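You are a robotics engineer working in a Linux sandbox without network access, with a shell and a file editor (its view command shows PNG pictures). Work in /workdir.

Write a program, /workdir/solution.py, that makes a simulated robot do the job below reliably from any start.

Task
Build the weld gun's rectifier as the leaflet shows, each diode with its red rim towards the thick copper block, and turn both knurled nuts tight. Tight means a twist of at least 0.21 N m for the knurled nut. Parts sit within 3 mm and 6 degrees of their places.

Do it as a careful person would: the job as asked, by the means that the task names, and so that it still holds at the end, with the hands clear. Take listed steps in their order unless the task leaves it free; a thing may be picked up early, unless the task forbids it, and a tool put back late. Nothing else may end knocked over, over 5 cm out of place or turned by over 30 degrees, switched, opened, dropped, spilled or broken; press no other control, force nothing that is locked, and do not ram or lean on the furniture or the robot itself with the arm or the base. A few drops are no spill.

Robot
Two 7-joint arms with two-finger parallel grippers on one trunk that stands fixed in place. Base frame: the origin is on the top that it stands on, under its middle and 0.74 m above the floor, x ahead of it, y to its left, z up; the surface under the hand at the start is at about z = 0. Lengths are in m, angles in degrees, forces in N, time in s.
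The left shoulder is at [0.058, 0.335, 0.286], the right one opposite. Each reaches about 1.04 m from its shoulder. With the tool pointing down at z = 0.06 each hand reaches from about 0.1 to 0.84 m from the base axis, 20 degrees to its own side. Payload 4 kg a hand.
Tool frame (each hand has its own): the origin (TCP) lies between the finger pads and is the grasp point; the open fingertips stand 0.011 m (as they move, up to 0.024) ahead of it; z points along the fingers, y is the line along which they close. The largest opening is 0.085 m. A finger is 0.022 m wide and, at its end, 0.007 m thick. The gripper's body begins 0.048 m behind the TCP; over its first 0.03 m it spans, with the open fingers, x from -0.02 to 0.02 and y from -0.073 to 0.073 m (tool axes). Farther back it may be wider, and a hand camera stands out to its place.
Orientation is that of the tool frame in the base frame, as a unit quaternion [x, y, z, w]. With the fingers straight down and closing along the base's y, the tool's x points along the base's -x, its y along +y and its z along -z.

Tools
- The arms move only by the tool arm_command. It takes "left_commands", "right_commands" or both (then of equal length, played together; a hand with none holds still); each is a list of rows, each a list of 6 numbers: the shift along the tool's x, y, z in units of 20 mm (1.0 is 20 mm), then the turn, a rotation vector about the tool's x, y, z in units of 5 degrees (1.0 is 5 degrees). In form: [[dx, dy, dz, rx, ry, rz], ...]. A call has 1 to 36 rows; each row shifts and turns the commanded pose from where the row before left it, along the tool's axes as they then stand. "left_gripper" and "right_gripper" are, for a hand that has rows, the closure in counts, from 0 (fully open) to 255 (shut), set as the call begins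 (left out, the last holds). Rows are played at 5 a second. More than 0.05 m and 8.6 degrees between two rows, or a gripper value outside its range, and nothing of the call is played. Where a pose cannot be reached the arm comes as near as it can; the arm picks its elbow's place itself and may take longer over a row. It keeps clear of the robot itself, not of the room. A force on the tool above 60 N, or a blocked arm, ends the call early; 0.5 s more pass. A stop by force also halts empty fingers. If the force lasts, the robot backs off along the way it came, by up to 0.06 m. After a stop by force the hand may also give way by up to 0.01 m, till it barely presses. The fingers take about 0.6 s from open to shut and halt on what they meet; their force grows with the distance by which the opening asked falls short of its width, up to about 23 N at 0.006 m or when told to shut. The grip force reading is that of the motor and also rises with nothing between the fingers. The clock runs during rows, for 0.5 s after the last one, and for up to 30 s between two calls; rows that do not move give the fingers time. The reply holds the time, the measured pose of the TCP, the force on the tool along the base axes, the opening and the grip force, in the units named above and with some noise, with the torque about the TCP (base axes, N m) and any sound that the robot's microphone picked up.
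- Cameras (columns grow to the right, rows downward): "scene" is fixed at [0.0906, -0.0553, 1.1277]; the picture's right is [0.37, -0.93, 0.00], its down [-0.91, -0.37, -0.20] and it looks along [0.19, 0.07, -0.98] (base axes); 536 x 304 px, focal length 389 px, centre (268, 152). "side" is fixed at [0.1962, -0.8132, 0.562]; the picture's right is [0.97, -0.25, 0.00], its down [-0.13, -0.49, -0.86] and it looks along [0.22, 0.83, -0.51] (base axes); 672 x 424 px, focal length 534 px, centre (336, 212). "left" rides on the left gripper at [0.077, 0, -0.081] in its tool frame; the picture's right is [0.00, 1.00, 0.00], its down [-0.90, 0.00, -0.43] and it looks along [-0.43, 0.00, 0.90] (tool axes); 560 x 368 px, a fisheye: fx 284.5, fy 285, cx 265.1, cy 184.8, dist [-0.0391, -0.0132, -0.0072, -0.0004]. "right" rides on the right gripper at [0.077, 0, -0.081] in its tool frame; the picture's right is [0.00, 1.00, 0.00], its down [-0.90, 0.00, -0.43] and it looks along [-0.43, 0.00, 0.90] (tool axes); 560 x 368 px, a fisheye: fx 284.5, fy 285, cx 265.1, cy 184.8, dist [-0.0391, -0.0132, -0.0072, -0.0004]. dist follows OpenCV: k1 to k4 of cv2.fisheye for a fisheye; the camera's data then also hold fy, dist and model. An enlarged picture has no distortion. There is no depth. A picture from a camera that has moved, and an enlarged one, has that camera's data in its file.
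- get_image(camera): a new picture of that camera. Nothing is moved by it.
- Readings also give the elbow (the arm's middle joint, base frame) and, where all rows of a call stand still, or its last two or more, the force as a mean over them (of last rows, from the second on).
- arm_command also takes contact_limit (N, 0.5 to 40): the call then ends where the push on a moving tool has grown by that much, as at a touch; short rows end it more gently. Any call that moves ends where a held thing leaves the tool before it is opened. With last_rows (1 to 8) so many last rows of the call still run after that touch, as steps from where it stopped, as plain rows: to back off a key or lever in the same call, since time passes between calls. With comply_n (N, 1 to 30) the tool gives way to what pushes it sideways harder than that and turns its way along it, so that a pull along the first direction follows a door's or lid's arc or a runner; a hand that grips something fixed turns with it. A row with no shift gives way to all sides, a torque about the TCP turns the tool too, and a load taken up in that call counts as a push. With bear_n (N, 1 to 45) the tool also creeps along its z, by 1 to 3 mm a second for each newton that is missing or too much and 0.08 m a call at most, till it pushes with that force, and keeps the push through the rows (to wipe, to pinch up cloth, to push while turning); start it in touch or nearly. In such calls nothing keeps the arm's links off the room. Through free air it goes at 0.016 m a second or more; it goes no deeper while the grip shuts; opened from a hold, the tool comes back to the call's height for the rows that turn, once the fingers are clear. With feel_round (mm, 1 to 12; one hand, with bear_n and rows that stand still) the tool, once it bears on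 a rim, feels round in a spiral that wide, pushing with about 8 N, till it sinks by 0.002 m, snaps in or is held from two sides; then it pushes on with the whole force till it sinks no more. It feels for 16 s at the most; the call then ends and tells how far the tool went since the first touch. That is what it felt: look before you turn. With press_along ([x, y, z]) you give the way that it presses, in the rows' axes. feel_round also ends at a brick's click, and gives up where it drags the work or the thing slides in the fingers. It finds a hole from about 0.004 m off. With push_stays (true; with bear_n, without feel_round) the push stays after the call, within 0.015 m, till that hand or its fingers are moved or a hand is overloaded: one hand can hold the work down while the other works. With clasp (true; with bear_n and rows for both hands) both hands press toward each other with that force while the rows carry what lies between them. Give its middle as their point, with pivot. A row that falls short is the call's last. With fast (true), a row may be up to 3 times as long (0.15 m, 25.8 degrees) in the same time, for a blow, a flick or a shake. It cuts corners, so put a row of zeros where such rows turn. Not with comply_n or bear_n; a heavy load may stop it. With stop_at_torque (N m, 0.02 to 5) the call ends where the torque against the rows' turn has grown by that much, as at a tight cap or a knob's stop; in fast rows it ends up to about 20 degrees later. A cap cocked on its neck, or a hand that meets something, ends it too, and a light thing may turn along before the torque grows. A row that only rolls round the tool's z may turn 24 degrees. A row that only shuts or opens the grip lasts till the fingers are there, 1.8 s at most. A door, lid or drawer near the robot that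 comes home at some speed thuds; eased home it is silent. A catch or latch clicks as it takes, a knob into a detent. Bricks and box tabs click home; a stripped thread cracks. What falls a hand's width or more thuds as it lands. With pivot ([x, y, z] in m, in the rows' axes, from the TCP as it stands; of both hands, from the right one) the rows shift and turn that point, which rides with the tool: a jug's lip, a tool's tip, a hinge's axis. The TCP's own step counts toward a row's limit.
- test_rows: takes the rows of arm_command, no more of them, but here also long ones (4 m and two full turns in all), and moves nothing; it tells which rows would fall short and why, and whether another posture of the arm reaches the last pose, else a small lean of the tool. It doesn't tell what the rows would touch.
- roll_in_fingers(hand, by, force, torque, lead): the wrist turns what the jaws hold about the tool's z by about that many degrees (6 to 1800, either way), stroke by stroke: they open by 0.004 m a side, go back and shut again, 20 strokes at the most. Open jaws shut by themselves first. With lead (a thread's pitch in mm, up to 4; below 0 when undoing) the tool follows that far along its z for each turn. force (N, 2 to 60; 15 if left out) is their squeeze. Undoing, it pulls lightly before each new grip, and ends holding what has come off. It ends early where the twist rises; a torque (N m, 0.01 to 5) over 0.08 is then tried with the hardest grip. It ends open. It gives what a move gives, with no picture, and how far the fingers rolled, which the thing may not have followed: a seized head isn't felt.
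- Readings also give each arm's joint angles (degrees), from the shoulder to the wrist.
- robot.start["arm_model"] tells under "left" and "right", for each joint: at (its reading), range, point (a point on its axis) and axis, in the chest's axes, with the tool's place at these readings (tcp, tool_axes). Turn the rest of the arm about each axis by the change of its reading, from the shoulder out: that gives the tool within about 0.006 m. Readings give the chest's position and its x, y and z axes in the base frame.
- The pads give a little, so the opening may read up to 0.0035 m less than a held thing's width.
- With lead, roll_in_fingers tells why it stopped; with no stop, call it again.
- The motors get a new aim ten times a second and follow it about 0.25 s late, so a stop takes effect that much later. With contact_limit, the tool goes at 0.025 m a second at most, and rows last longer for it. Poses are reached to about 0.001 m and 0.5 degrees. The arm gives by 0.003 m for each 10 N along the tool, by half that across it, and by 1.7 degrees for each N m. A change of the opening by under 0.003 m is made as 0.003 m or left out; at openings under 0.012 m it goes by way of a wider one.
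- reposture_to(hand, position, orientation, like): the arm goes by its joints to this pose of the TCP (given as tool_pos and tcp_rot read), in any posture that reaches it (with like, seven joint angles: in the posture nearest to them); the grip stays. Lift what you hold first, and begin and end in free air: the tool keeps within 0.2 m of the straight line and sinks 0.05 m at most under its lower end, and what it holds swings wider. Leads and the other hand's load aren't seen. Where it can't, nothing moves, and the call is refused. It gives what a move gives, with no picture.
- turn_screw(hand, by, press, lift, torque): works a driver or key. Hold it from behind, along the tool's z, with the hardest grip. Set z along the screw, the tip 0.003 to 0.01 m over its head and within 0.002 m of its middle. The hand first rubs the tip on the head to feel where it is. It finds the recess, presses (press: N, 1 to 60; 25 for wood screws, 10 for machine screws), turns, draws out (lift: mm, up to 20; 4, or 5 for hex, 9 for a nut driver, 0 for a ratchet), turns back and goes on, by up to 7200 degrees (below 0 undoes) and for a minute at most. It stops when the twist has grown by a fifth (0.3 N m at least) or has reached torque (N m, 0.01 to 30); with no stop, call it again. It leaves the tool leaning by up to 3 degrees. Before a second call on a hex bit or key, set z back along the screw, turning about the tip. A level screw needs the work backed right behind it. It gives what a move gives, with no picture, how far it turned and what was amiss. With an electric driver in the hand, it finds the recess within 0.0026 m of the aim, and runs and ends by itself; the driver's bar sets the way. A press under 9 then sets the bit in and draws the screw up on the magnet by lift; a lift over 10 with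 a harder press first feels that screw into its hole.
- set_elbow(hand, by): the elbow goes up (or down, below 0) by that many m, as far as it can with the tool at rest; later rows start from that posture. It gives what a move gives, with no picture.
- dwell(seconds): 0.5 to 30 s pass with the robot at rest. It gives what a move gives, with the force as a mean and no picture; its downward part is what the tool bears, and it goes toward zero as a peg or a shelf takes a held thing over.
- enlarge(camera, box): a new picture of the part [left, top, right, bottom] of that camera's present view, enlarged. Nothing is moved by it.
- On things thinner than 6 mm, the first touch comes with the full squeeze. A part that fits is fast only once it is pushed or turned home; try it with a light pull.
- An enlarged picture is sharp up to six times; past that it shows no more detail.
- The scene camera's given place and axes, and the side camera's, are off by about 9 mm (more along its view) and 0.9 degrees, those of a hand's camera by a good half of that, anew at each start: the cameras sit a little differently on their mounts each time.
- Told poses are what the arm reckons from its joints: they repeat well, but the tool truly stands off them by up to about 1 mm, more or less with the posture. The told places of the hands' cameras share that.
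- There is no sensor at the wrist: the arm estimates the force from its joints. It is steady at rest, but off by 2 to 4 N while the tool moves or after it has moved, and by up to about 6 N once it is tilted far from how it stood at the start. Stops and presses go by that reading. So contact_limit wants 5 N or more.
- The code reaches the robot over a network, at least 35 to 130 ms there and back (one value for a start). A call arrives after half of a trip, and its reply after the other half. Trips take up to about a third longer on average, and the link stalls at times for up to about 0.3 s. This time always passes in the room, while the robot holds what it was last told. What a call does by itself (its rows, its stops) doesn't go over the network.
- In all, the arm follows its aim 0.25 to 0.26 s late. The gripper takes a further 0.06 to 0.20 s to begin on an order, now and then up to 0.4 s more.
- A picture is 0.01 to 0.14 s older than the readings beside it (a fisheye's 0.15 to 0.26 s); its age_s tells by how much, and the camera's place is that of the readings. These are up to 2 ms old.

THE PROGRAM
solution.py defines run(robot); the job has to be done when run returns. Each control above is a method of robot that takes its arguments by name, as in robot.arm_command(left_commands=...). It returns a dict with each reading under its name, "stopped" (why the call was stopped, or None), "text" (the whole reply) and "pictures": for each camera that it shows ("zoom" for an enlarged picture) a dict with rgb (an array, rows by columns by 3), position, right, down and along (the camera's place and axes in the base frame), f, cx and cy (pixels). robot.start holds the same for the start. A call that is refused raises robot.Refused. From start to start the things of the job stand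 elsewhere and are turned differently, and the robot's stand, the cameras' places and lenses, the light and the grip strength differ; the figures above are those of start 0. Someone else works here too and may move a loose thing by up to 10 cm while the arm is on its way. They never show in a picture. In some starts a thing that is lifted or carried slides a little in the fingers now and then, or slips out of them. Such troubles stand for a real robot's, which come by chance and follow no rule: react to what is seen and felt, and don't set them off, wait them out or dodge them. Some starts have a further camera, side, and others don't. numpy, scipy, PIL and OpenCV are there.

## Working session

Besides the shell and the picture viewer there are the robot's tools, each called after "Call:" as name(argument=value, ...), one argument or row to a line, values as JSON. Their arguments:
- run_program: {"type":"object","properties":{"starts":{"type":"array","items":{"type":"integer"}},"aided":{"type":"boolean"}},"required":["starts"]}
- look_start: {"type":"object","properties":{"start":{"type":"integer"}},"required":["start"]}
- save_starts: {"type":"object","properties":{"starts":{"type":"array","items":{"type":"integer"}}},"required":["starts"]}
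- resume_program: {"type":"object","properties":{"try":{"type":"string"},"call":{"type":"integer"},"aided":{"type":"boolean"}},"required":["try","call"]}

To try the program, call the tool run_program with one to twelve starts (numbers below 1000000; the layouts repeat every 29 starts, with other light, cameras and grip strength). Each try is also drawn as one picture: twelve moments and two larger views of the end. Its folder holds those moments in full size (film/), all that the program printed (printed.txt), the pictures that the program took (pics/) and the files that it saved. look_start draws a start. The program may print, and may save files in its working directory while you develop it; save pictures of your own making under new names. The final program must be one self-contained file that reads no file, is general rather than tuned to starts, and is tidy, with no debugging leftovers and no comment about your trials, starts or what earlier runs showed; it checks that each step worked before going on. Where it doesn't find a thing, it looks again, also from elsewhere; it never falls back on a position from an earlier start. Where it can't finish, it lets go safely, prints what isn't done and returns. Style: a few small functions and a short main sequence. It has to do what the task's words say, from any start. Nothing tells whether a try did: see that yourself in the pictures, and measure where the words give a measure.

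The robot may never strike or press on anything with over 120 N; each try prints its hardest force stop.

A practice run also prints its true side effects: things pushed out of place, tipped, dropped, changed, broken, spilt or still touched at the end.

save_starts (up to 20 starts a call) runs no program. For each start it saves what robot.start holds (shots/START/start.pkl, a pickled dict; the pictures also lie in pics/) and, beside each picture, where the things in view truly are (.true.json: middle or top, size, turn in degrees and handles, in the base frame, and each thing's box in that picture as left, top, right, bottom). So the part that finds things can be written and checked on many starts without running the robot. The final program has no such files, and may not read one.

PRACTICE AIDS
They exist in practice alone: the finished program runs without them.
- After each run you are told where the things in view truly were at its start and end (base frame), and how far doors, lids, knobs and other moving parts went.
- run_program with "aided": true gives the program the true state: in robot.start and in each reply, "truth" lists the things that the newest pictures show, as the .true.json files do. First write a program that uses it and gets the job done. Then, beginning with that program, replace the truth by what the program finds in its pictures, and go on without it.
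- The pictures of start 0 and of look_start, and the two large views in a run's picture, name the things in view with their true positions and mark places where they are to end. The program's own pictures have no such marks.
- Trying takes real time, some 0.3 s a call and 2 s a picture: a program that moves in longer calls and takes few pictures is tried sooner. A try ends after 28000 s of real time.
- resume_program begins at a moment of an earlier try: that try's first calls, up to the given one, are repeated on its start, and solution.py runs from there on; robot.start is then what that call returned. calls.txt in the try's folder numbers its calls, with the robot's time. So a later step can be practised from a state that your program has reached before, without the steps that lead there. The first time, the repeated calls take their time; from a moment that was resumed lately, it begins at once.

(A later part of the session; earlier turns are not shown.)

```bash
cd /workdir && cat src/e_route.py src/f_find.py
```

```text
# ---------------------------------------------------------------- keeping clear and getting about

COLUMN = solid([disc(100, 0, 340)])
LINKS = [solid([disc(104, -50, length / MM + 50)]) for length in (UPPER_ARM, FOREARM, HAND - 0.24)]
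MAST = [(solid([disc(100, 0, 80), box(-120, 62, -25, 25, 80, 102)]), np.eye(4)),
        (solid([disc(36, 0, 900)]), aimed([0, 0, 0.1], [-0.1, 0, 0.44]))]
LINK_RADIUS = 0.052
HEADROOM = 0.14
OVER_STUDS = (STUD_TOP + 14) * MM
CARRY_HEIGHTS = (0.03, 0.06, 0.095, OVER_STUDS)
BULGES = (0, 0.04, -0.04, 0.09, -0.09, 0.15, -0.15)
PARKED = np.array([0, 8, 50, 0, 60, 0])


def gap(shape, frame, obstacles):
    """The least distance between a shape and the obstacles, up to 5 cm."""
    least = 0.05
    for other, other_frame in obstacles:
        into_other = inverse(other_frame) @ frame
        if other.distance(moved(into_other, shape.middle)) < shape.radius + least:
            least = min(least, other.distance(moved(into_other, shape.probes)).min(),
                        shape.distance(moved(inverse(into_other), other.probes)).min())
    return least


def hand_of(arm):
    return hand_shape(round(arm.opening / MM)), arm.tool


def links_of(side, elbow, tool):
    joints = SHOULDERS[side], elbow, moved(tool, [0, 0, -HAND]), tool[:3, 3]
    return [(link, aimed(a, b)) for link, a, b in zip(LINKS, joints, joints[1:])]


def body_of(arm):
    """The whole arm as obstacles."""
    return links_of(arm.side, arm.read('elbow'), arm.tool) + [hand_of(arm)]


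@lru_cache(maxsize=None)
def parked_body(side):
    elbow, _, tool = linkage(side, PARKED)
    return links_of(side, elbow, tool)


def clearance(side, tool, opening, obstacles, load=None):
    """How much room an arm has in a pose; below zero if it collides."""
    elbow, wrist, _ = linkage(side, posture(side, tool))
    joints = SHOULDERS[side], elbow, wrist, moved(tool, [0, 0, -0.2])
    spine = np.vstack([np.linspace(a, b, 9)[1:] for a, b in zip(joints, joints[1:])])[2:]
    hand = hand_shape(round(opening / MM))
    if hand.lowest(tool) < 0.5 * MM:
        return -1.0
    links = min(other.distance(moved(inverse(frame), spine)).min() for other, frame in obstacles) - LINK_RADIUS
    return min(links, gap(hand, tool, obstacles), gap(load[0], tool @ load[1], obstacles) if load else 1.0)


def sweep(arm, start, end):
    """Frames along the move that turns all joints evenly."""
    side = arm.side
    a, b = posture(side, start), posture(side, end)
    a[5] = arm.roll + wrap(a[5] - arm.roll)
    fine = [linkage(side, q)[2] for q in np.linspace(a, b, 241)]
    steps = np.array([six_of(inverse(p) @ q) for p, q in zip(fine, fine[1:])])
    rows = np.maximum(np.linalg.norm(steps[:, :3], axis=1) / 0.04, np.linalg.norm(steps[:, 3:], axis=1) / 7.5)
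    done = np.r_[0, np.cumsum(rows)]
    marks = np.interp(np.linspace(0, done[-1], 2 + int(done[-1]))[1:], done, np.linspace(0, 1, 241))
    return [linkage(side, a + (b - a) * s)[2] for s in marks]


def overhead(side, tool, height):
    """The pose lifted to a height, and moved along the arm's direction as far as its reach needs."""
    lifted = raised(tool, max(0.0, height - tool[2, 3]))
    away = unit((moved(tool, [0, 0, -HAND]) - SHOULDERS[side]) * [1, 1, 0])
    for by in sorted(np.arange(-0.3, 0.15, 0.01), key=abs):
        if reaches(side, shift(*away * by) @ lifted, joints=5):
            return shift(*away * by) @ lifted
    return None


def curve(start, end, bulge, extra_turn):
    """Frames along a move that bulges to one side and turns evenly about the vertical, both ends included."""
    yaw, way = wrap(yaw_of(end) - yaw_of(start)) + extra_turn, (end - start)[:3, 3]
    rest, side = six_of(inverse(turn(z=yaw) @ start) @ end)[3:], bulge * unit(np.cross(way, [0, 0, 1]))
    count = 2 + int(max(np.hypot(np.linalg.norm(way), np.pi * bulge) / 0.02, np.hypot(yaw, np.linalg.norm(rest)) / 6))
    return [shift(*start[:3, 3] + s * way + np.sin(np.pi * s) * side) @ turn(z=s * yaw) @ shift(*-start[:3, 3])
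            @ start @ turn(*s * rest) for s in np.linspace(0, 1, count)]


def curves(side, start, end):
    for bulge, extra_turn in product(BULGES, (0, 360, -360)):
        frames = curve(start, end, bulge, extra_turn)
        if all(reaches(side, tool) for tool in frames[1:]):
            yield frames


def low_routes(arm, goal, room):
    """Ways that keep the load just above the bench wherever there is room, those over the fewest things first."""
    shape, things = arm.load.shape, arm.cell.obstacles()

    def at(tool, height):
        return raised(tool, height - shape.lowest(tool @ arm.hold))

    def cost(frames):
        return sum(1 + 5 * (gap(shape, at(tool, 0) @ arm.hold, things) < 6 * MM) for tool in frames[::2])

    for frames in sorted(curves(arm.side, at(arm.tool, CARRY_HEIGHTS[0]), at(goal, CARRY_HEIGHTS[0])), key=cost):
        heights = [next((h for h in CARRY_HEIGHTS if room(at(tool, h)) > 8 * MM), OVER_STUDS) for tool in frames]
        poses = [arm.tool, *map(at, frames, maximum_filter1d(heights, 3)), goal]
        yield [tool for a, b in zip(poses, poses[1:]) for tool in line(a, b, 0.022)]


def routes(arm, goal, room):
    """Ways to the goal, the plainest first."""
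    here = arm.tool
    hang = moved(arm.hold, arm.load.shape.corners)[:, 2].max() if arm.load else 0.025
    if apart(here, goal) < (0.02 if arm.load else 0.1) and np.linalg.norm(six_of(inverse(here) @ goal)[3:]) < 30:
        yield line(here, goal, 0.03)
    if arm.load:
        yield from low_routes(arm, goal, room)
    ends = [(overhead(arm.side, here, height), overhead(arm.side, goal, height))
            for height in HEADROOM + hang + np.array([0, 0.07, 0.14, 0.21])]
    ends = [(a, b) for a, b in ends if a is not None and b is not None]
    for a, b in ends:
        yield line(here, a, 0.03) + sweep(arm, a, b) + [b] + line(b, goal, 0.03)
    for a, b in ends[:2]:
        yield from (line(here, a, 0.03) + frames + line(b, goal, 0.03) for frames in curves(arm.side, a, b))


def best_route(arm, goal):
    obstacles = arm.cell.obstacles() + body_of(arm.other)
    load = arm.load and (arm.load.shape, arm.hold)

    def room(tool):
        return clearance(arm.side, tool, arm.opening, obstacles, load)

    wanted, best = min(9 * MM if load else 25 * MM, room(arm.tool), room(goal)) - 2 * MM, (0.0, None)
    for frames in routes(arm, goal, room) if room(goal) > 0 and reaches(arm.side, goal) else ():
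        least = min(map(room, frames))
        if least > max(wanted, MM):
            return frames
        best = max(best, (least, frames), key=first)
    return best[1]


def go(arm, goal):
    """Goes to the goal through free air."""
    frames = best_route(arm, goal)
    if frames is None:
        arm.shun(goal)
        raise Trouble(f'the {arm.side} hand has no free way')
    stopped = arm.follow(frames, rest=2)
    if stopped or np.linalg.norm(arm.tool[:3, 3] - goal[:3, 3]) > 0.015:
        raise Trouble(f'the {arm.side} hand did not get there: {stopped}')
    if not arm.load and np.linalg.norm(arm.read('elbow') - linkage(arm.side, posture(arm.side, goal))[0]) > 0.08:
        arm.cell.call('set_elbow', hand=arm.side, by=0.3)


def is_parked(arm):
    return np.linalg.norm(arm.tool[:3, 3] - linkage(arm.side, PARKED)[2][:3, 3]) < 0.03


def park(arm):
    if not is_parked(arm):
        go(arm, linkage(arm.side, PARKED)[2])


def travel(arm, goal):
    park(arm.other)
    go(arm, goal)


# ---------------------------------------------------------------- finding things

# Where the left hand looks over the bench from (x, y, z, yaw, lean); the right one's are mirrored.
LOOKOUTS = [(0.36, 0.2, 0.46, 0, 20), (0.56, 0.2, 0.48, 0, 42), (0.42, 0.36, 0.42, -40, 5), (0.3, 0.02, 0.42, -70, 15),
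            (0.4, 0.3, 0.42, 50, 15), (0.66, 0.0, 0.4, -20, 35)]
ON_BENCH = (3, 3, 0.3, 0, 0, 3)
IN_HAND = (3, 1, 1.5, 0.7, 2, 1)
ASKEW = (2, 2, 2, 1.9, 1.9, 1.9)
ANYHOW = (6, 6, 8, 2, 2, 3)


def lookout(arm, x, y, z, yaw, lean):
    side = np.sign(arm.shoulder[1])
    return tool_frame([x, side * y, z], side * yaw, lean)


def look_out(arm, place):
    travel(arm, lookout(arm, *place))
    return arm.snapshot()


def find_leaflet(cell):
    """Notes the leaflet and the partition behind it as things to keep clear of."""
    pictures = []
    for lookouts in (LOOKOUTS[:2], LOOKOUTS[2:4]):
        pictures += [look_out(arm, place) for arm in cell.arms for place in lookouts]
        pose, _ = scan(pictures, leaflet_marks(30), flat(0.6, 0), 0.45, np.arange(-120, 121, 8), 37)
        pose, score = scan(pictures, leaflet_marks(8), pose, 0.05, np.arange(-10, 11), 25)
        log('leaflet', pose, score)
        if score > 0.06:
            wall = flat(*moved(pose, [0.1, 0, 0])[:2], 90 * round(yaw_of(pose) / 90))
            cell.fixed += [(LEAFLET, pose @ LEAFLET_UPRIGHT), (WALL, wall)]
            return
    raise Trouble('the leaflet was not found')


def candidates(picture, kind, z):
    """Rough poses at which a coarse picture may show a part of that kind, the likeliest first."""
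    colour, points, _ = kind.marks[0]
    x, y = np.mgrid[-0.12:1.2:4 * MM, -0.75:0.75:4 * MM]
    grid = np.stack([x, y, np.full_like(x, z + points[:, 2].mean())], -1)
    size = max(np.linalg.norm(points[:, :2], axis=1).mean() * 0.6, 5 * MM)
    amount = cv2.GaussianBlur(picture.likeness(colour, grid)[0].astype(np.float32), (0, 0), size / (4 * MM))
    peaks = grid[(amount > 0.15) & (amount == cv2.dilate(amount, np.ones((7, 7))))]
    around = [('bench', ring(2 * kind.shape.radius / MM + 30, 0), True)]
    turns = np.arange(0, max(kind.period, 1), 9)
    found = [scan([picture], kind.marks[:3], flat(*peak[:2], z=z), 10 * MM + size / 2, turns)
             for peak in peaks if resemblance([picture], around, shift(*peak)) > 0.3]
    return [pose for pose, score in sorted(found, key=lambda f: -f[1]) if score > 0.2][:kind.count + 3]


def marks_in_view(picture, part, riders, screens):
    """The part's marks that nothing covers. It also goes by the marks of what is stacked on it."""
    marks = list(part.kind.marks)
    for other in riders:
        colour, points, has = other.kind.marks[0]
        marks.append((colour, moved(inverse(part.pose) @ other.pose, points), has))
    covered = [hidden(picture, moved(part.pose, points), screens) for _, points, _ in marks]
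    return [(colour, points[~gone], has) for (colour, points, has), gone in zip(marks, covered) if (~gone).sum() > 3]


def nudged(pose, slack):
    """Poses around this one, along the axes in which it is unsure."""
    steps = np.diag([2.5 * MM] * 3 + [4.0] * 3)[np.array(slack) >= 2]
    return [pose @ twist(sign * step) for step in steps for sign in (1, -1)]


def close_up(arm, points, margin, parts):
    """An enlarged picture in which these parts are sought. The other parts and the hands may hide them."""
    loads = [(arm.load.shape, arm.tool @ arm.hold)] if arm.load not in (None, *parts) else []
    hands = [hand_of(arm), hand_of(arm.other), *loads]
    picture = arm.zoom(points, margin).blank([] if arm.load in parts else hands)
    picture.screens = arm.cell.things(*parts) + hands
    return picture


def examine(arm, part, span, slack, pitches=()):
    """Takes an enlarged picture and fits the part within span of its pose. Returns the pose, a score, the picture."""
    cell, held = arm.cell, part is arm.load
    whole = [part, *cell.stack] if part.kind is BASE else [part]
    shape = joined(*[(piece.shape, inverse(part.pose) @ piece.pose) for piece in whole])
    picture = close_up(arm, moved(part.pose, shape.corners), span + 8 * MM, whole)
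    marks = marks_in_view(picture, part, whole[1:], cell.things(part) + cell.fixed[:4] + [hand_of(arm)] * held)
    credit = 1.0 if held or whole[1:] else 0.0 if part not in cell.parts else 1.0 if part.askew else 0.6
    slack = np.multiply(slack, [1, 1, 1, 1, 1, part.kind.period > 0])

    def fit_from(start):
        fit, edges = refine([picture], shape, start, slack)
        return edges * max(credit, resemblance([picture], marks, fit)[0]) ** 0.5, fit

    pose, grip = part.pose, shift(*np.multiply(part.kind.grip, MM))
    for reach in (span, 3 * MM) if span > 5 * MM else (span,):
        turns = np.linspace(-1, 1, 9) * min(1000 * reach, 24) if part.kind.period else [0]
        pose, _ = scan([picture], marks, pose, reach, turns, int(np.clip(reach / (1.5 * MM), 11, 51)))
    starts = [part.pose, pose] + [part.pose @ grip @ turn(y=pitch) @ inverse(grip) for pitch in pitches]
    before, (score, pose) = 0.0, max(map(fit_from, starts), key=first)
    while before + 0.04 < score < 0.8:
        before, (score, pose) = score, max([(score, pose), *map(fit_from, nudged(pose, slack))], key=first)
    score *= held or face_fits([picture], part.kind, pose)
    log('  see', arm.side[0], part.kind.name, pose, 'd', six_of(inverse(part.pose) @ pose), 'score %.2f' % score, picture=picture, shape=shape, fit=pose)
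    return pose, score, picture


def overlaps(part, others):
    return any(gap(part.shape, part.pose, [(other.shape, other.pose)]) < -2 * MM for other in others)


def missing(cell, kinds):
    return [kind for kind in kinds if sum(part.counts_as(kind) for part in cell.parts) < kind.count]


def spot_parts(arm, picture, kinds, slack=ON_BENCH):
    """Checks each likely place in the picture with an enlarged one, and notes the parts that are there."""
    cell = arm.cell
    picture.blank(cell.fixed[:-1])
    for kind in missing(cell, kinds):
        height, stand = STANDS.get(kind, (0, None))
        for pose in candidates(picture, kind, height * MM):
            part = Part(kind, pose)
            if kind in missing(cell, kinds) and not overlaps(part, cell.parts):
                pose, score, _ = examine(arm, part, 8 * MM, slack)
                part.pose = levelled(pose, height * MM)
                if score > 0.45 and not overlaps(part, cell.parts):
                    cell.parts.append(part)
                    cell.stands += [(stand, raised(part.pose, -height * MM))] if stand else []


def survey(cell, kinds=KINDS):
    """Looks over the bench from one place after another until all parts of these kinds are known."""
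    for lookouts in (LOOKOUTS[:2], LOOKOUTS[2:]):
        for arm in sorted(cell.arms, key=lambda a: a.tool[2, 3]):
            for place in lookouts:
                if missing(cell, kinds):
                    with suppress(Trouble):
                        spot_parts(arm, look_out(arm, place), kinds)


def move_part(cell, part, pose):
    """Notes the part's new pose; the stack goes with the tie plate."""
    for rider in cell.stack if part.kind is BASE else ():
        rider.pose = pose @ inverse(part.pose) @ rider.pose
    part.pose = pose


def locate(arm, part, span, slack=ON_BENCH):
    """Measures where a known part is now. Returns whether it was seen."""
    pose, score, picture = examine(arm, part, span, ASKEW if part.askew else slack)
    if score < 0.4:
        return False
    if part.askew:
        part.pose = part.shape.grounded(pose)
    else:
        move_part(arm.cell, part, levelled(pose, part.pose[2, 3]))
    if part.kind is BASE and arm.cell.stack:
        picture.screens += [(rider.shape, rider.pose) for rider in arm.cell.stack]
        pose, _ = refine([picture], part.shape, pose, (0.6, 0.6, 0, 0, 0, 0.4), searches=(1.0, 0.6, 0.4))
        part.pose = levelled(pose, 0)
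    return True


# ---------------------------------------------------------------- where the cameras really sit

def calibration_views(arm, part):
    """Poses that roll round one line of sight to the part, far and near, and two beside it; if there is room."""
    middle, obstacles = part.pose[:3, 3], arm.cell.obstacles()
    for lean in (0, 15, -15, 30, -30):
        sight = tool_frame(middle, bearing(middle - arm.shoulder), lean) @ shift(z=-0.001 * abs(lean))
        views = [sight @ shift(y=side, z=-back) @ turn(z=roll) for side, back, roll in (
            (0, .26, 0), (0, .26, 120), (0, .135, 120), (0, .135, 0), (0, .135, -120), (0, .26, -120),
            (.06, .2, 0), (-.06, .2, 0))]
        if all(reaches(arm.side, v) and clearance(arm.side, v, OPEN, obstacles) > 0.025 for v in views):
            return views
    return []


def fit_mount(arm, part, sightings):
    """Sets the mount error and the part's pose with which the sightings agree best. Returns what is left, in mm."""
    points = part.shape.probes[::len(part.shape.probes) // 24]

    def misses(x):
        mount, errors = twist(x[:6] * [MM, MM, MM, 1, 1, 1]), []
        for picture, seen in sightings:
            pose = part.pose @ flat(x[6] * MM, x[7] * MM, x[8])
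            pose = pose if part.kind.period else pose @ turn(z=yaw_of(seen) - yaw_of(pose))
            pixels = picture.project(moved(pose, points), picture.told @ mount) - picture.project(moved(seen, points))
            errors.append(pixels.ravel() / picture.scale(seen) / MM)
        return np.concatenate(errors + [x[:6] / [4, 4, 7, 0.6, 0.6, 0.6]])

    fit = least_squares(misses, np.zeros(9))
    arm.mount = twist(fit.x[:6] * [MM, MM, MM, 1, 1, 1])
    part.pose = part.pose @ flat(fit.x[6] * MM, fit.x[7] * MM, fit.x[8])
    log('  mount', fit.x[:6], np.std(fit.fun[:-6]))
    return np.std(fit.fun[:-6])


def calibrate_on(arm, part):
    views, sightings, arm.mount = calibration_views(arm, part), [], np.eye(4)
    for view in views:
        travel(arm, view)
        pose, score, picture = examine(arm, part, 24 * MM if len(sightings) < 3 else 8 * MM, ANYHOW)
        if score < 0.45:
            return False
        sightings.append((picture, pose))
        spread = fit_mount(arm, part, sightings)
    return bool(views) and spread < 0.8


def calibrate(arm):
    """Looks at one part from all sides to learn how the hand's camera sits on its mount."""
    cell = arm.cell
    for place in LOOKOUTS:
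        with suppress(Trouble):
            if not cell.parts:
                spot_parts(arm, look_out(arm, place), KINDS[:-2], ANYHOW)
            parts = [part for part in cell.parts if part.kind is not BASE]
            parts.sort(key=lambda part: (not part.kind.period, apart(part.pose, shift(*arm.shoulder + [0.35, 0, 0]))))
            if any(calibrate_on(arm, part) for part in parts):
                return
        cell.parts, cell.stands, arm.mount = [], [], np.eye(4)
    raise Trouble(f'the {arm.side} camera could not be calibrated')
```

```bash
cd /workdir && cat src/g_fallen.py src/h_plan.py
```

```text
# ---------------------------------------------------------------- finding a part that may lie in any way

def views_of(arm, point):
    """Up to three poses from which the camera sees a point from different sides."""
    obstacles, options = arm.cell.obstacles() + parked_body(arm.other.side), []
    for lean, back, roll in product((0, 20, -20, 40), (0.17, 0.26), range(-150, 151, 30)):
        view = tool_frame(point, bearing(point - arm.shoulder), lean) @ turn(z=roll) @ shift(0.3 * back, 0, -back)
        if reaches(arm.side, view) and view[2, 3] > 0.16:
            sight = unit((view @ arm.camera)[:3, 3] - point)
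            options.append((abs(lean) / 100 + back + abs(roll) / 1000 - sight[2], sight, view))
    chosen = []
    while options and len(chosen) < 3:
        options.sort(key=lambda o: min([np.linalg.norm(o[1] - c[1]) for c in chosen] + [1]) - o[0])
        option = options.pop()
        if clearance(arm.side, option[2], OPEN, obstacles) > 0.02:
            chosen.append(option)
    return sorted((view for _, _, view in chosen), key=lambda view: posture(arm.side, view)[5])


def colour_map(cell, picture, kind):
    """How well each pixel fits the part's colours; half as well where a known part of that colour explains it."""
    colours = {colour for colour, _, has in kind.marks if has}
    alike = np.max([alikeness(tones(picture.smooth) - picture.bench, colour) for colour in colours], axis=0)
    known = [(part.shape, part.pose) for part in cell.parts if any(mark[0] in colours for mark in part.kind.marks[:3])]
    return (alike * picture.open * (1 - 0.5 * picture.covered_by(known + cell.fixed[4:5]))).astype(np.float32)


def climb(pictures, maps, points, poses, sizes):
    """Moves each pose about at random, keeping the steps that lay its points on better colours."""
    chance, scores = np.random.default_rng(0), np.full(len(poses), -np.inf)
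    for size in sizes:
        steps = chance.normal(size=(len(poses), 6)) * size * (chance.random((len(poses), 6)) < 0.5)
        tried = poses.copy()
        tried[:, :3, 3] += steps[:, :3]
        tried[:, :3, :3] = Rotation.from_rotvec(steps[:, 3:] / points.std(0).max()).as_matrix() @ poses[:, :3, :3]
        world = points @ tried[:, :3, :3].transpose(0, 2, 1) + tried[:, None, :3, 3]
        rated = np.mean([sample(image, picture.project(world)).mean(1) for picture, image in zip(pictures, maps)], 0)
        rated += 30 * world[..., 2].min(1).clip(max=0)
        poses, scores = np.where((rated > scores)[:, None, None], tried, poses), np.maximum(rated, scores)
    return poses[np.argsort(-scores)]


def colour_fits(cell, pictures, kind, point):
    """Poses near the point in which the part would cover its own colours in all pictures."""
    shape, chance = kind.shape, np.random.default_rng(0)
    inner = (shape.points - 1.5 * MM * unit(shape.face_a + shape.face_b))[shape.face_a[:, 2] != -shape.face_b[:, 2]]
    inner = inner[chance.permutation(len(inner))[:70]] - shape.middle
    maps = [colour_map(cell, picture, kind) for picture in pictures]
    poses = np.array([flat(*point[:2] + chance.normal(size=2) * 0.025, chance.uniform(0, 360), chance.choice([8 * MM, z]))
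                      @ turn(*chance.normal(size=3) * chance.choice([3, 60])) for z in np.linspace(0, 0.11, 400)])
    poses = climb(pictures, maps, inner, poses, np.geomspace(12 * MM, 2 * MM, 120))
    poses, distinct = climb(pictures, maps, inner, poses[:100], np.geomspace(4 * MM, 0.4 * MM, 200)), []
    for pose in poses:
        if all(shape.distance(moved(inverse(other) @ pose, inner) + shape.middle).max() > 4 * MM for other in distinct):
            distinct.append(pose)
    return [pose @ turn(y=flip) @ shift(*-shape.middle) for pose in distinct[:5] for flip in (0, 180)]


def fit_anyhow(cell, pictures, kind, point):
    """The score and the pose of the best fit of a part near the point."""
    def fit_from(start, searches=(4, 2.5, 1.5, 1.0, 0.6, 0.4)):
        pose, edges = refine(pictures, kind.shape, start, (4, 4, 4, 6, 6, 6 * (kind.period > 0)), searches)
        taken = any(part.shape.distance(moved(inverse(part.pose) @ pose, np.multiply(kind.grip, MM))) < -1.5 * MM
                    for part in cell.parts if part.kind is not BASE)
        return edges * (not taken and kind.shape.lowest(pose) > -4 * MM and face_fits(pictures, kind, pose)), pose

    return max(map(fit_from, [cell.place_of(cell.step), *colour_fits(cell, pictures, kind, point)]), key=first)


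def inspect(arm, kind, point):
    """Looks at a point from several sides, and notes the part if it is there."""
    cell, pictures, point = arm.cell, [], np.array(point)
    size = kind.shape.radius + 0.035
    for view in views_of(arm, point):
        with suppress(Trouble):
            travel(arm, view)
            pictures.append(close_up(arm, point + dots((-1, 1), (-1, 1), [0]) * size / MM, 0.01, []))
    score, pose = fit_anyhow(cell, pictures, kind, point) if len(pictures) > 1 else (0, None)
    log(' INSPECT', kind.name, point * 1000, score, pose, inspected=(pictures, kind, point, pose))
    if score > 0.45:
        cell.parts.append(Part(kind, pose, fallen=True))
        cell.parts[-1].lay(pose)
    return score > 0.45


def patches(cell, picture, kind):
    """Points on the bench at which a picture shows the part's colours and no known part, the likeliest first."""
    x, y = np.mgrid[-0.12:1.0:4 * MM, -0.7:0.7:4 * MM]
    grid = np.stack([x, y, np.full_like(x, 0.01)], -1)
    pixels = picture.project(grid)
    amount = sample((colour_map(cell, picture, kind) > 0.55).astype(np.float32), pixels) * picture.holds(pixels)
    blur = np.sqrt(np.ptp(kind.shape.corners, axis=0)[1:].prod()) / (8 * MM)
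    amount = cv2.GaussianBlur(amount, (0, 0), blur) - cv2.GaussianBlur(amount, (0, 0), 3 * blur + 4)
    peaks = (amount > 0.08) & (amount == cv2.dilate(amount, np.ones((15, 15))))
    worth = amount[peaks] - 2 * np.linalg.norm(grid[peaks][:, :2] - cell.lost_at[:2, 3], axis=1)
    return grid[peaks][np.argsort(-worth)]


def by_nearness(cell, pose):
    """The arms, the one at work first unless the place is far from it."""
    return sorted(cell.arms, key=lambda arm: apart(pose, shift(*arm.shoulder)) + 0.3 * is_parked(arm))


def search(cell, kind):
    """Looks for a part around the place where something was lost, and then all over the bench."""
    arms, tried = by_nearness(cell, cell.lost_at), []
    if apart(cell.lost_at, cell.base.pose) < 0.06 and inspect(arms[0], kind, [*cell.lost_at[:2, 3], 0.05]):
        return
    near = views_of(arms[0], raised(levelled(cell.lost_at, 0), 0.12)[:3, 3])[1:2]
    for arm, view in [(arms[0], view) for view in near] + [(a, lookout(a, *out)) for out in LOOKOUTS for a in arms]:
        with suppress(Trouble):
            travel(arm, view)
            for point in patches(cell, arm.snapshot().blank(cell.fixed[:4]), kind)[:3]:
                if all(np.linalg.norm(point - other) > 0.03 for other in tried):
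                    tried.append(point)
                    if inspect(by_nearness(cell, shift(*point))[0], kind, point):
                        return


# ---------------------------------------------------------------- choosing a hand and a grasp

PAD = dots(range(-11, 12), [0], range(-30, 1))
LEAST_ROOM, AMPLE_ROOM = 1.5 * MM, 12 * MM
LEANS = (0, 10, 20, 30, 45, 55, 65)
PITCHES = (0, 64, 70, 180)  # a part is set down level, else tipped so that it tilts over level, else on its back
Pick = namedtuple('Pick', 'merit arm part pose grasp')


@contextmanager
def imagine(thing, **changes):
    """Lets plans be made as if the thing were changed in this way."""
    real = {name: getattr(thing, name) for name in changes}
    vars(thing).update(changes)
    try:
        yield
    finally:
        vars(thing).update(real)


def grasps(part, lean):
    """Tool frames in the part's own frame that put the middle of the pads on it, whichever side of it is up."""
    kind, grip = part.kind, np.multiply(part.kind.grip, MM)
    depth = min(grip[2] - kind.tips * MM, moved(part.pose, grip)[2] - 1.2 * MM)
    tilted = tool_frame([0, 0, 0], 0, lean)
    pad = moved(tilted @ shift(z=fingertips(kind.width * MM)), PAD)
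    up = -depth - pad[:, 2].min()
    along = pad[pad[:, 2] + up < max(depth, 0) + 2 * MM, 0].mean()
    return [shift(*grip) @ turn(y=pitch) @ turn(z=yaw) @ shift(-along, 0, up) @ tilted
            for pitch in ((0, 90, -90, 180) if tilt_of(part.pose) > 45 else (0,)) for yaw in kind.yaws]


def alike(kind, pose):
    """The poses in which a part looks the same."""
    faces = [pose, pose @ kind.over] if TURNED_OVER.get(kind) is kind and tilt_of(pose) > 75 else [pose]
    return [face @ turn(z=angle) for face in faces for angle in range(0, 360, kind.period or 15)]


def lift_of(cell, part):
    """How far the part has to rise to be free."""
    at_studs = part.kind is not BASE and gap(part.shape, part.pose, [(BASE.shape, cell.base.pose)]) < 4 * MM
    return OVER_STUDS - part.shape.lowest(part.pose) if at_studs else part.kind.lift


def merit(arm, part, tools):
    """The room that the opened hand has in these poses, less a little for a far-turned wrist; -1 out of reach."""
    if part.kind is NUT and tools[0][2, 3] > NUT_SEAT:
        tools = tools + [tools[0] @ turn(z=stroke) for stroke in (-60, -30, 30, 60)]
    if not all(reaches(arm.side, tool) and not arm.shuns(tool) for tool in tools):
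        return -1.0
    room, obstacles = AMPLE_ROOM, arm.cell.obstacles(part) + parked_body(arm.other.side)
    for tool in tools:
        room = min(room, clearance(arm.side, tool, part.kind.gape, obstacles)) if room > 0 else room
    return room * (1 - abs(posture(arm.side, tools[0])[5]) / 600 - abs(tools[0][2, 1]) / 2)


def best_pick(arm, part, grasp):
    """Of the poses in which the part looks the same, the one for which this grasp works best."""
    def rate(tool):
        return merit(arm, part, [tool, raised(tool, lift), tool @ shift(z=-0.08)])
    lift = lift_of(arm.cell, part)
    return max((Pick(rate(pose @ grasp), arm, part, pose, grasp) for pose in alike(part.kind, part.pose)), key=first)


def best_place(arm, part, grasp, place):
    """The same for putting it down: the merit and the pose."""
    def rate(tool):
        return merit(arm, part, [raised(tool, 4 * MM), raised(tool, OVER_STUDS - place[2, 3] if place[2, 3] else 0.03)])
    return max(((rate(pose @ grasp), pose) for pose in alike(part.kind, place)), key=first)


def choose_pick(cell, parts, usable, then):
    """The least leaning way to take one of the parts with a usable grasp, for which then(pick) tells a merit too."""
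    for lean in LEANS:
        picks = [best_pick(arm, part, grasp) for part in parts for arm in cell.arms
                 for side in {lean, -lean} for grasp in grasps(part, side) if usable(part, grasp)]
        rated = [(pick.merit + after - 2 * MM * is_parked(pick.arm), pick) for pick in picks
                 if pick.merit > LEAST_ROOM and (after := then(pick)) > LEAST_ROOM]
        if rated:
            return max(rated, key=first)[1]
    return None


def base_is_served(cell):
    """Whether for each step one hand has room at the tie plate, pointing straight down."""
    def serves(arm, part):
        return any(best_place(arm, part, grasp, part.pose)[0] > LEAST_ROOM for grasp in grasps(part, 0))

    with imagine(cell, parts=[cell.base]):
        return all(any(serves(arm, Part(step.kind, cell.place_of(step))) for arm in cell.arms) for step in STEPS)


def direct_pick(cell, parts):
    """A pick that takes one of the parts straight to its place."""
    kind, place = cell.step.kind, cell.place_of(cell.step)
    return choose_pick(cell, parts, lambda part, grasp: part.kind is kind and abs(lean_of(grasp)) < kind.lean,
                       lambda pick: best_place(pick.arm, pick.part, pick.grasp, place)[0])


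def free_spots(cell, part):
    """Places on the bench with room for the part, from the middle between the arms outwards."""
    spots = [shift(*p) for p in dots(range(200, 621, 40), range(-280, 281, 40), [0])]
    obstacles = cell.obstacles(part)
    for spot in sorted(spots, key=lambda spot: 3 * apart(spot, MIDDLE) + 2 * apart(spot, part.pose)):
        for yaw in range(0, max(part.kind.period, 1), 45):
            if gap(part.shape, spot @ turn(z=yaw), obstacles) > 0.025:
                yield spot @ turn(z=yaw)


def attitude(part, grasp, wanted, pitch):
    """The part's frame when it stands tipped by that much from lying as the wanted kind, if the hand can lean so."""
    for side in (1, -1):
        edge = shift(side * part.shape.corners[:, 0].max() * (pitch < 90))
        frame = edge @ turn(y=side * pitch) @ inverse(edge) @ (np.eye(4) if part.kind is wanted else wanted.over)
        if -53 < lean_of(frame @ grasp) < 68:
            return raised(frame, -part.shape.lowest(frame))
    return None


def resting_place(arm, part, grasp, pitch):
    """A free spot from which the part can go on to its place, and the part's frame when it is set down there."""
    cell, wanted = arm.cell, arm.cell.step.kind
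    frame = attitude(part, grasp, wanted, pitch)
    for spot in islice(free_spots(cell, part), 0 if frame is None else 90):
        room, spot = best_place(arm, part, frame @ grasp, spot)
        if room > AMPLE_ROOM / 2 and (pitch < 180 or gap(part.shape, spot, cell.obstacles(part)) > 0.045):
            with imagine(part, kind=wanted, pose=spot):
                if pitch == 180 or direct_pick(cell, [part]):
                    return spot, spot @ frame
    return None


def relay_pick(cell, parts):
    """A pick that brings one of the parts nearer, or the right way up, by way of a spot on the bench."""
    for pitch in PITCHES:
        if pick := choose_pick(cell, parts, lambda part, grasp: attitude(part, grasp, cell.step.kind, pitch) is not None,
                               lambda p: AMPLE_ROOM * bool(resting_place(p.arm, p.part, p.grasp, pitch))):
            return pick
    return None


def rough_picks(cell, part):
    """Ways to take a long part that are good enough to slide it: off its middle, and askew."""
    kinds, width = [part.kind], part.kind.width - 2 * part.kind.grip[1]
    if part.kind.period and part.kind is not BASE:
        kinds = [replace(part.kind, width=width, grip=(x, 0, part.kind.grip[2]), yaws=(skew, 180 + skew),
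                         spare=14 + 0.7 * abs(skew))
                 for skew in (0, 15, -15, 30, -30) for x in (0, 30, -30, 47, -47)]
    for kind in kinds:
        handle = Part(kind, part.pose) if kind is not part.kind else part
        picks = [best_pick(arm, handle, grasp) for lean in (0, 15, 30, 45, 55, -15, -30) for arm in cell.arms
                 for grasp in grasps(handle, lean)]
        yield from (pick for pick in picks if pick.merit > 2 * LEAST_ROOM)


def plan_slide(cell, part, suits):
    """A rough pick and the hand's way along the bench that brings the part to where suits() holds."""
    picks, obstacles = list(islice(rough_picks(cell, part), 12)), cell.obstacles(part)
    least = min(gap(part.shape, part.pose, obstacles), 8 * MM) - MM
    moves = product(np.arange(0.04, 0.22, 0.03), range(0, 360, 30), (0, 25, -25, 50, -50))
    for distance, direction, yaw in sorted(moves, key=lambda move: move[0] + abs(move[2]) * MM):
        goal = shift(*moved(turn(z=direction), [distance, 0, 0])) @ part.pose @ turn(z=yaw)
        way = line(part.pose, goal, 0.01)
        if (apart(goal, MIDDLE) > max(0.25, apart(part.pose, MIDDLE)) or gap(part.shape, goal, obstacles) < 0.015
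                or any(gap(part.shape, pose, obstacles) < least for pose in way)):
            continue
        for pick in picks:
            tools = [raised(pose @ inverse(part.pose) @ pick.pose @ pick.grasp, 3 * MM) for pose in way]
            if all(reaches(pick.arm.side, tool) for tool in tools) and all(
                    clearance(pick.arm.side, tool, pick.part.kind.gape, obstacles) > LEAST_ROOM for tool in tools):
                with imagine(part, pose=goal):
                    if suits():
                        return pick, tools
                break
    raise Trouble(f'the {part.kind.name} cannot be brought within reach')
```

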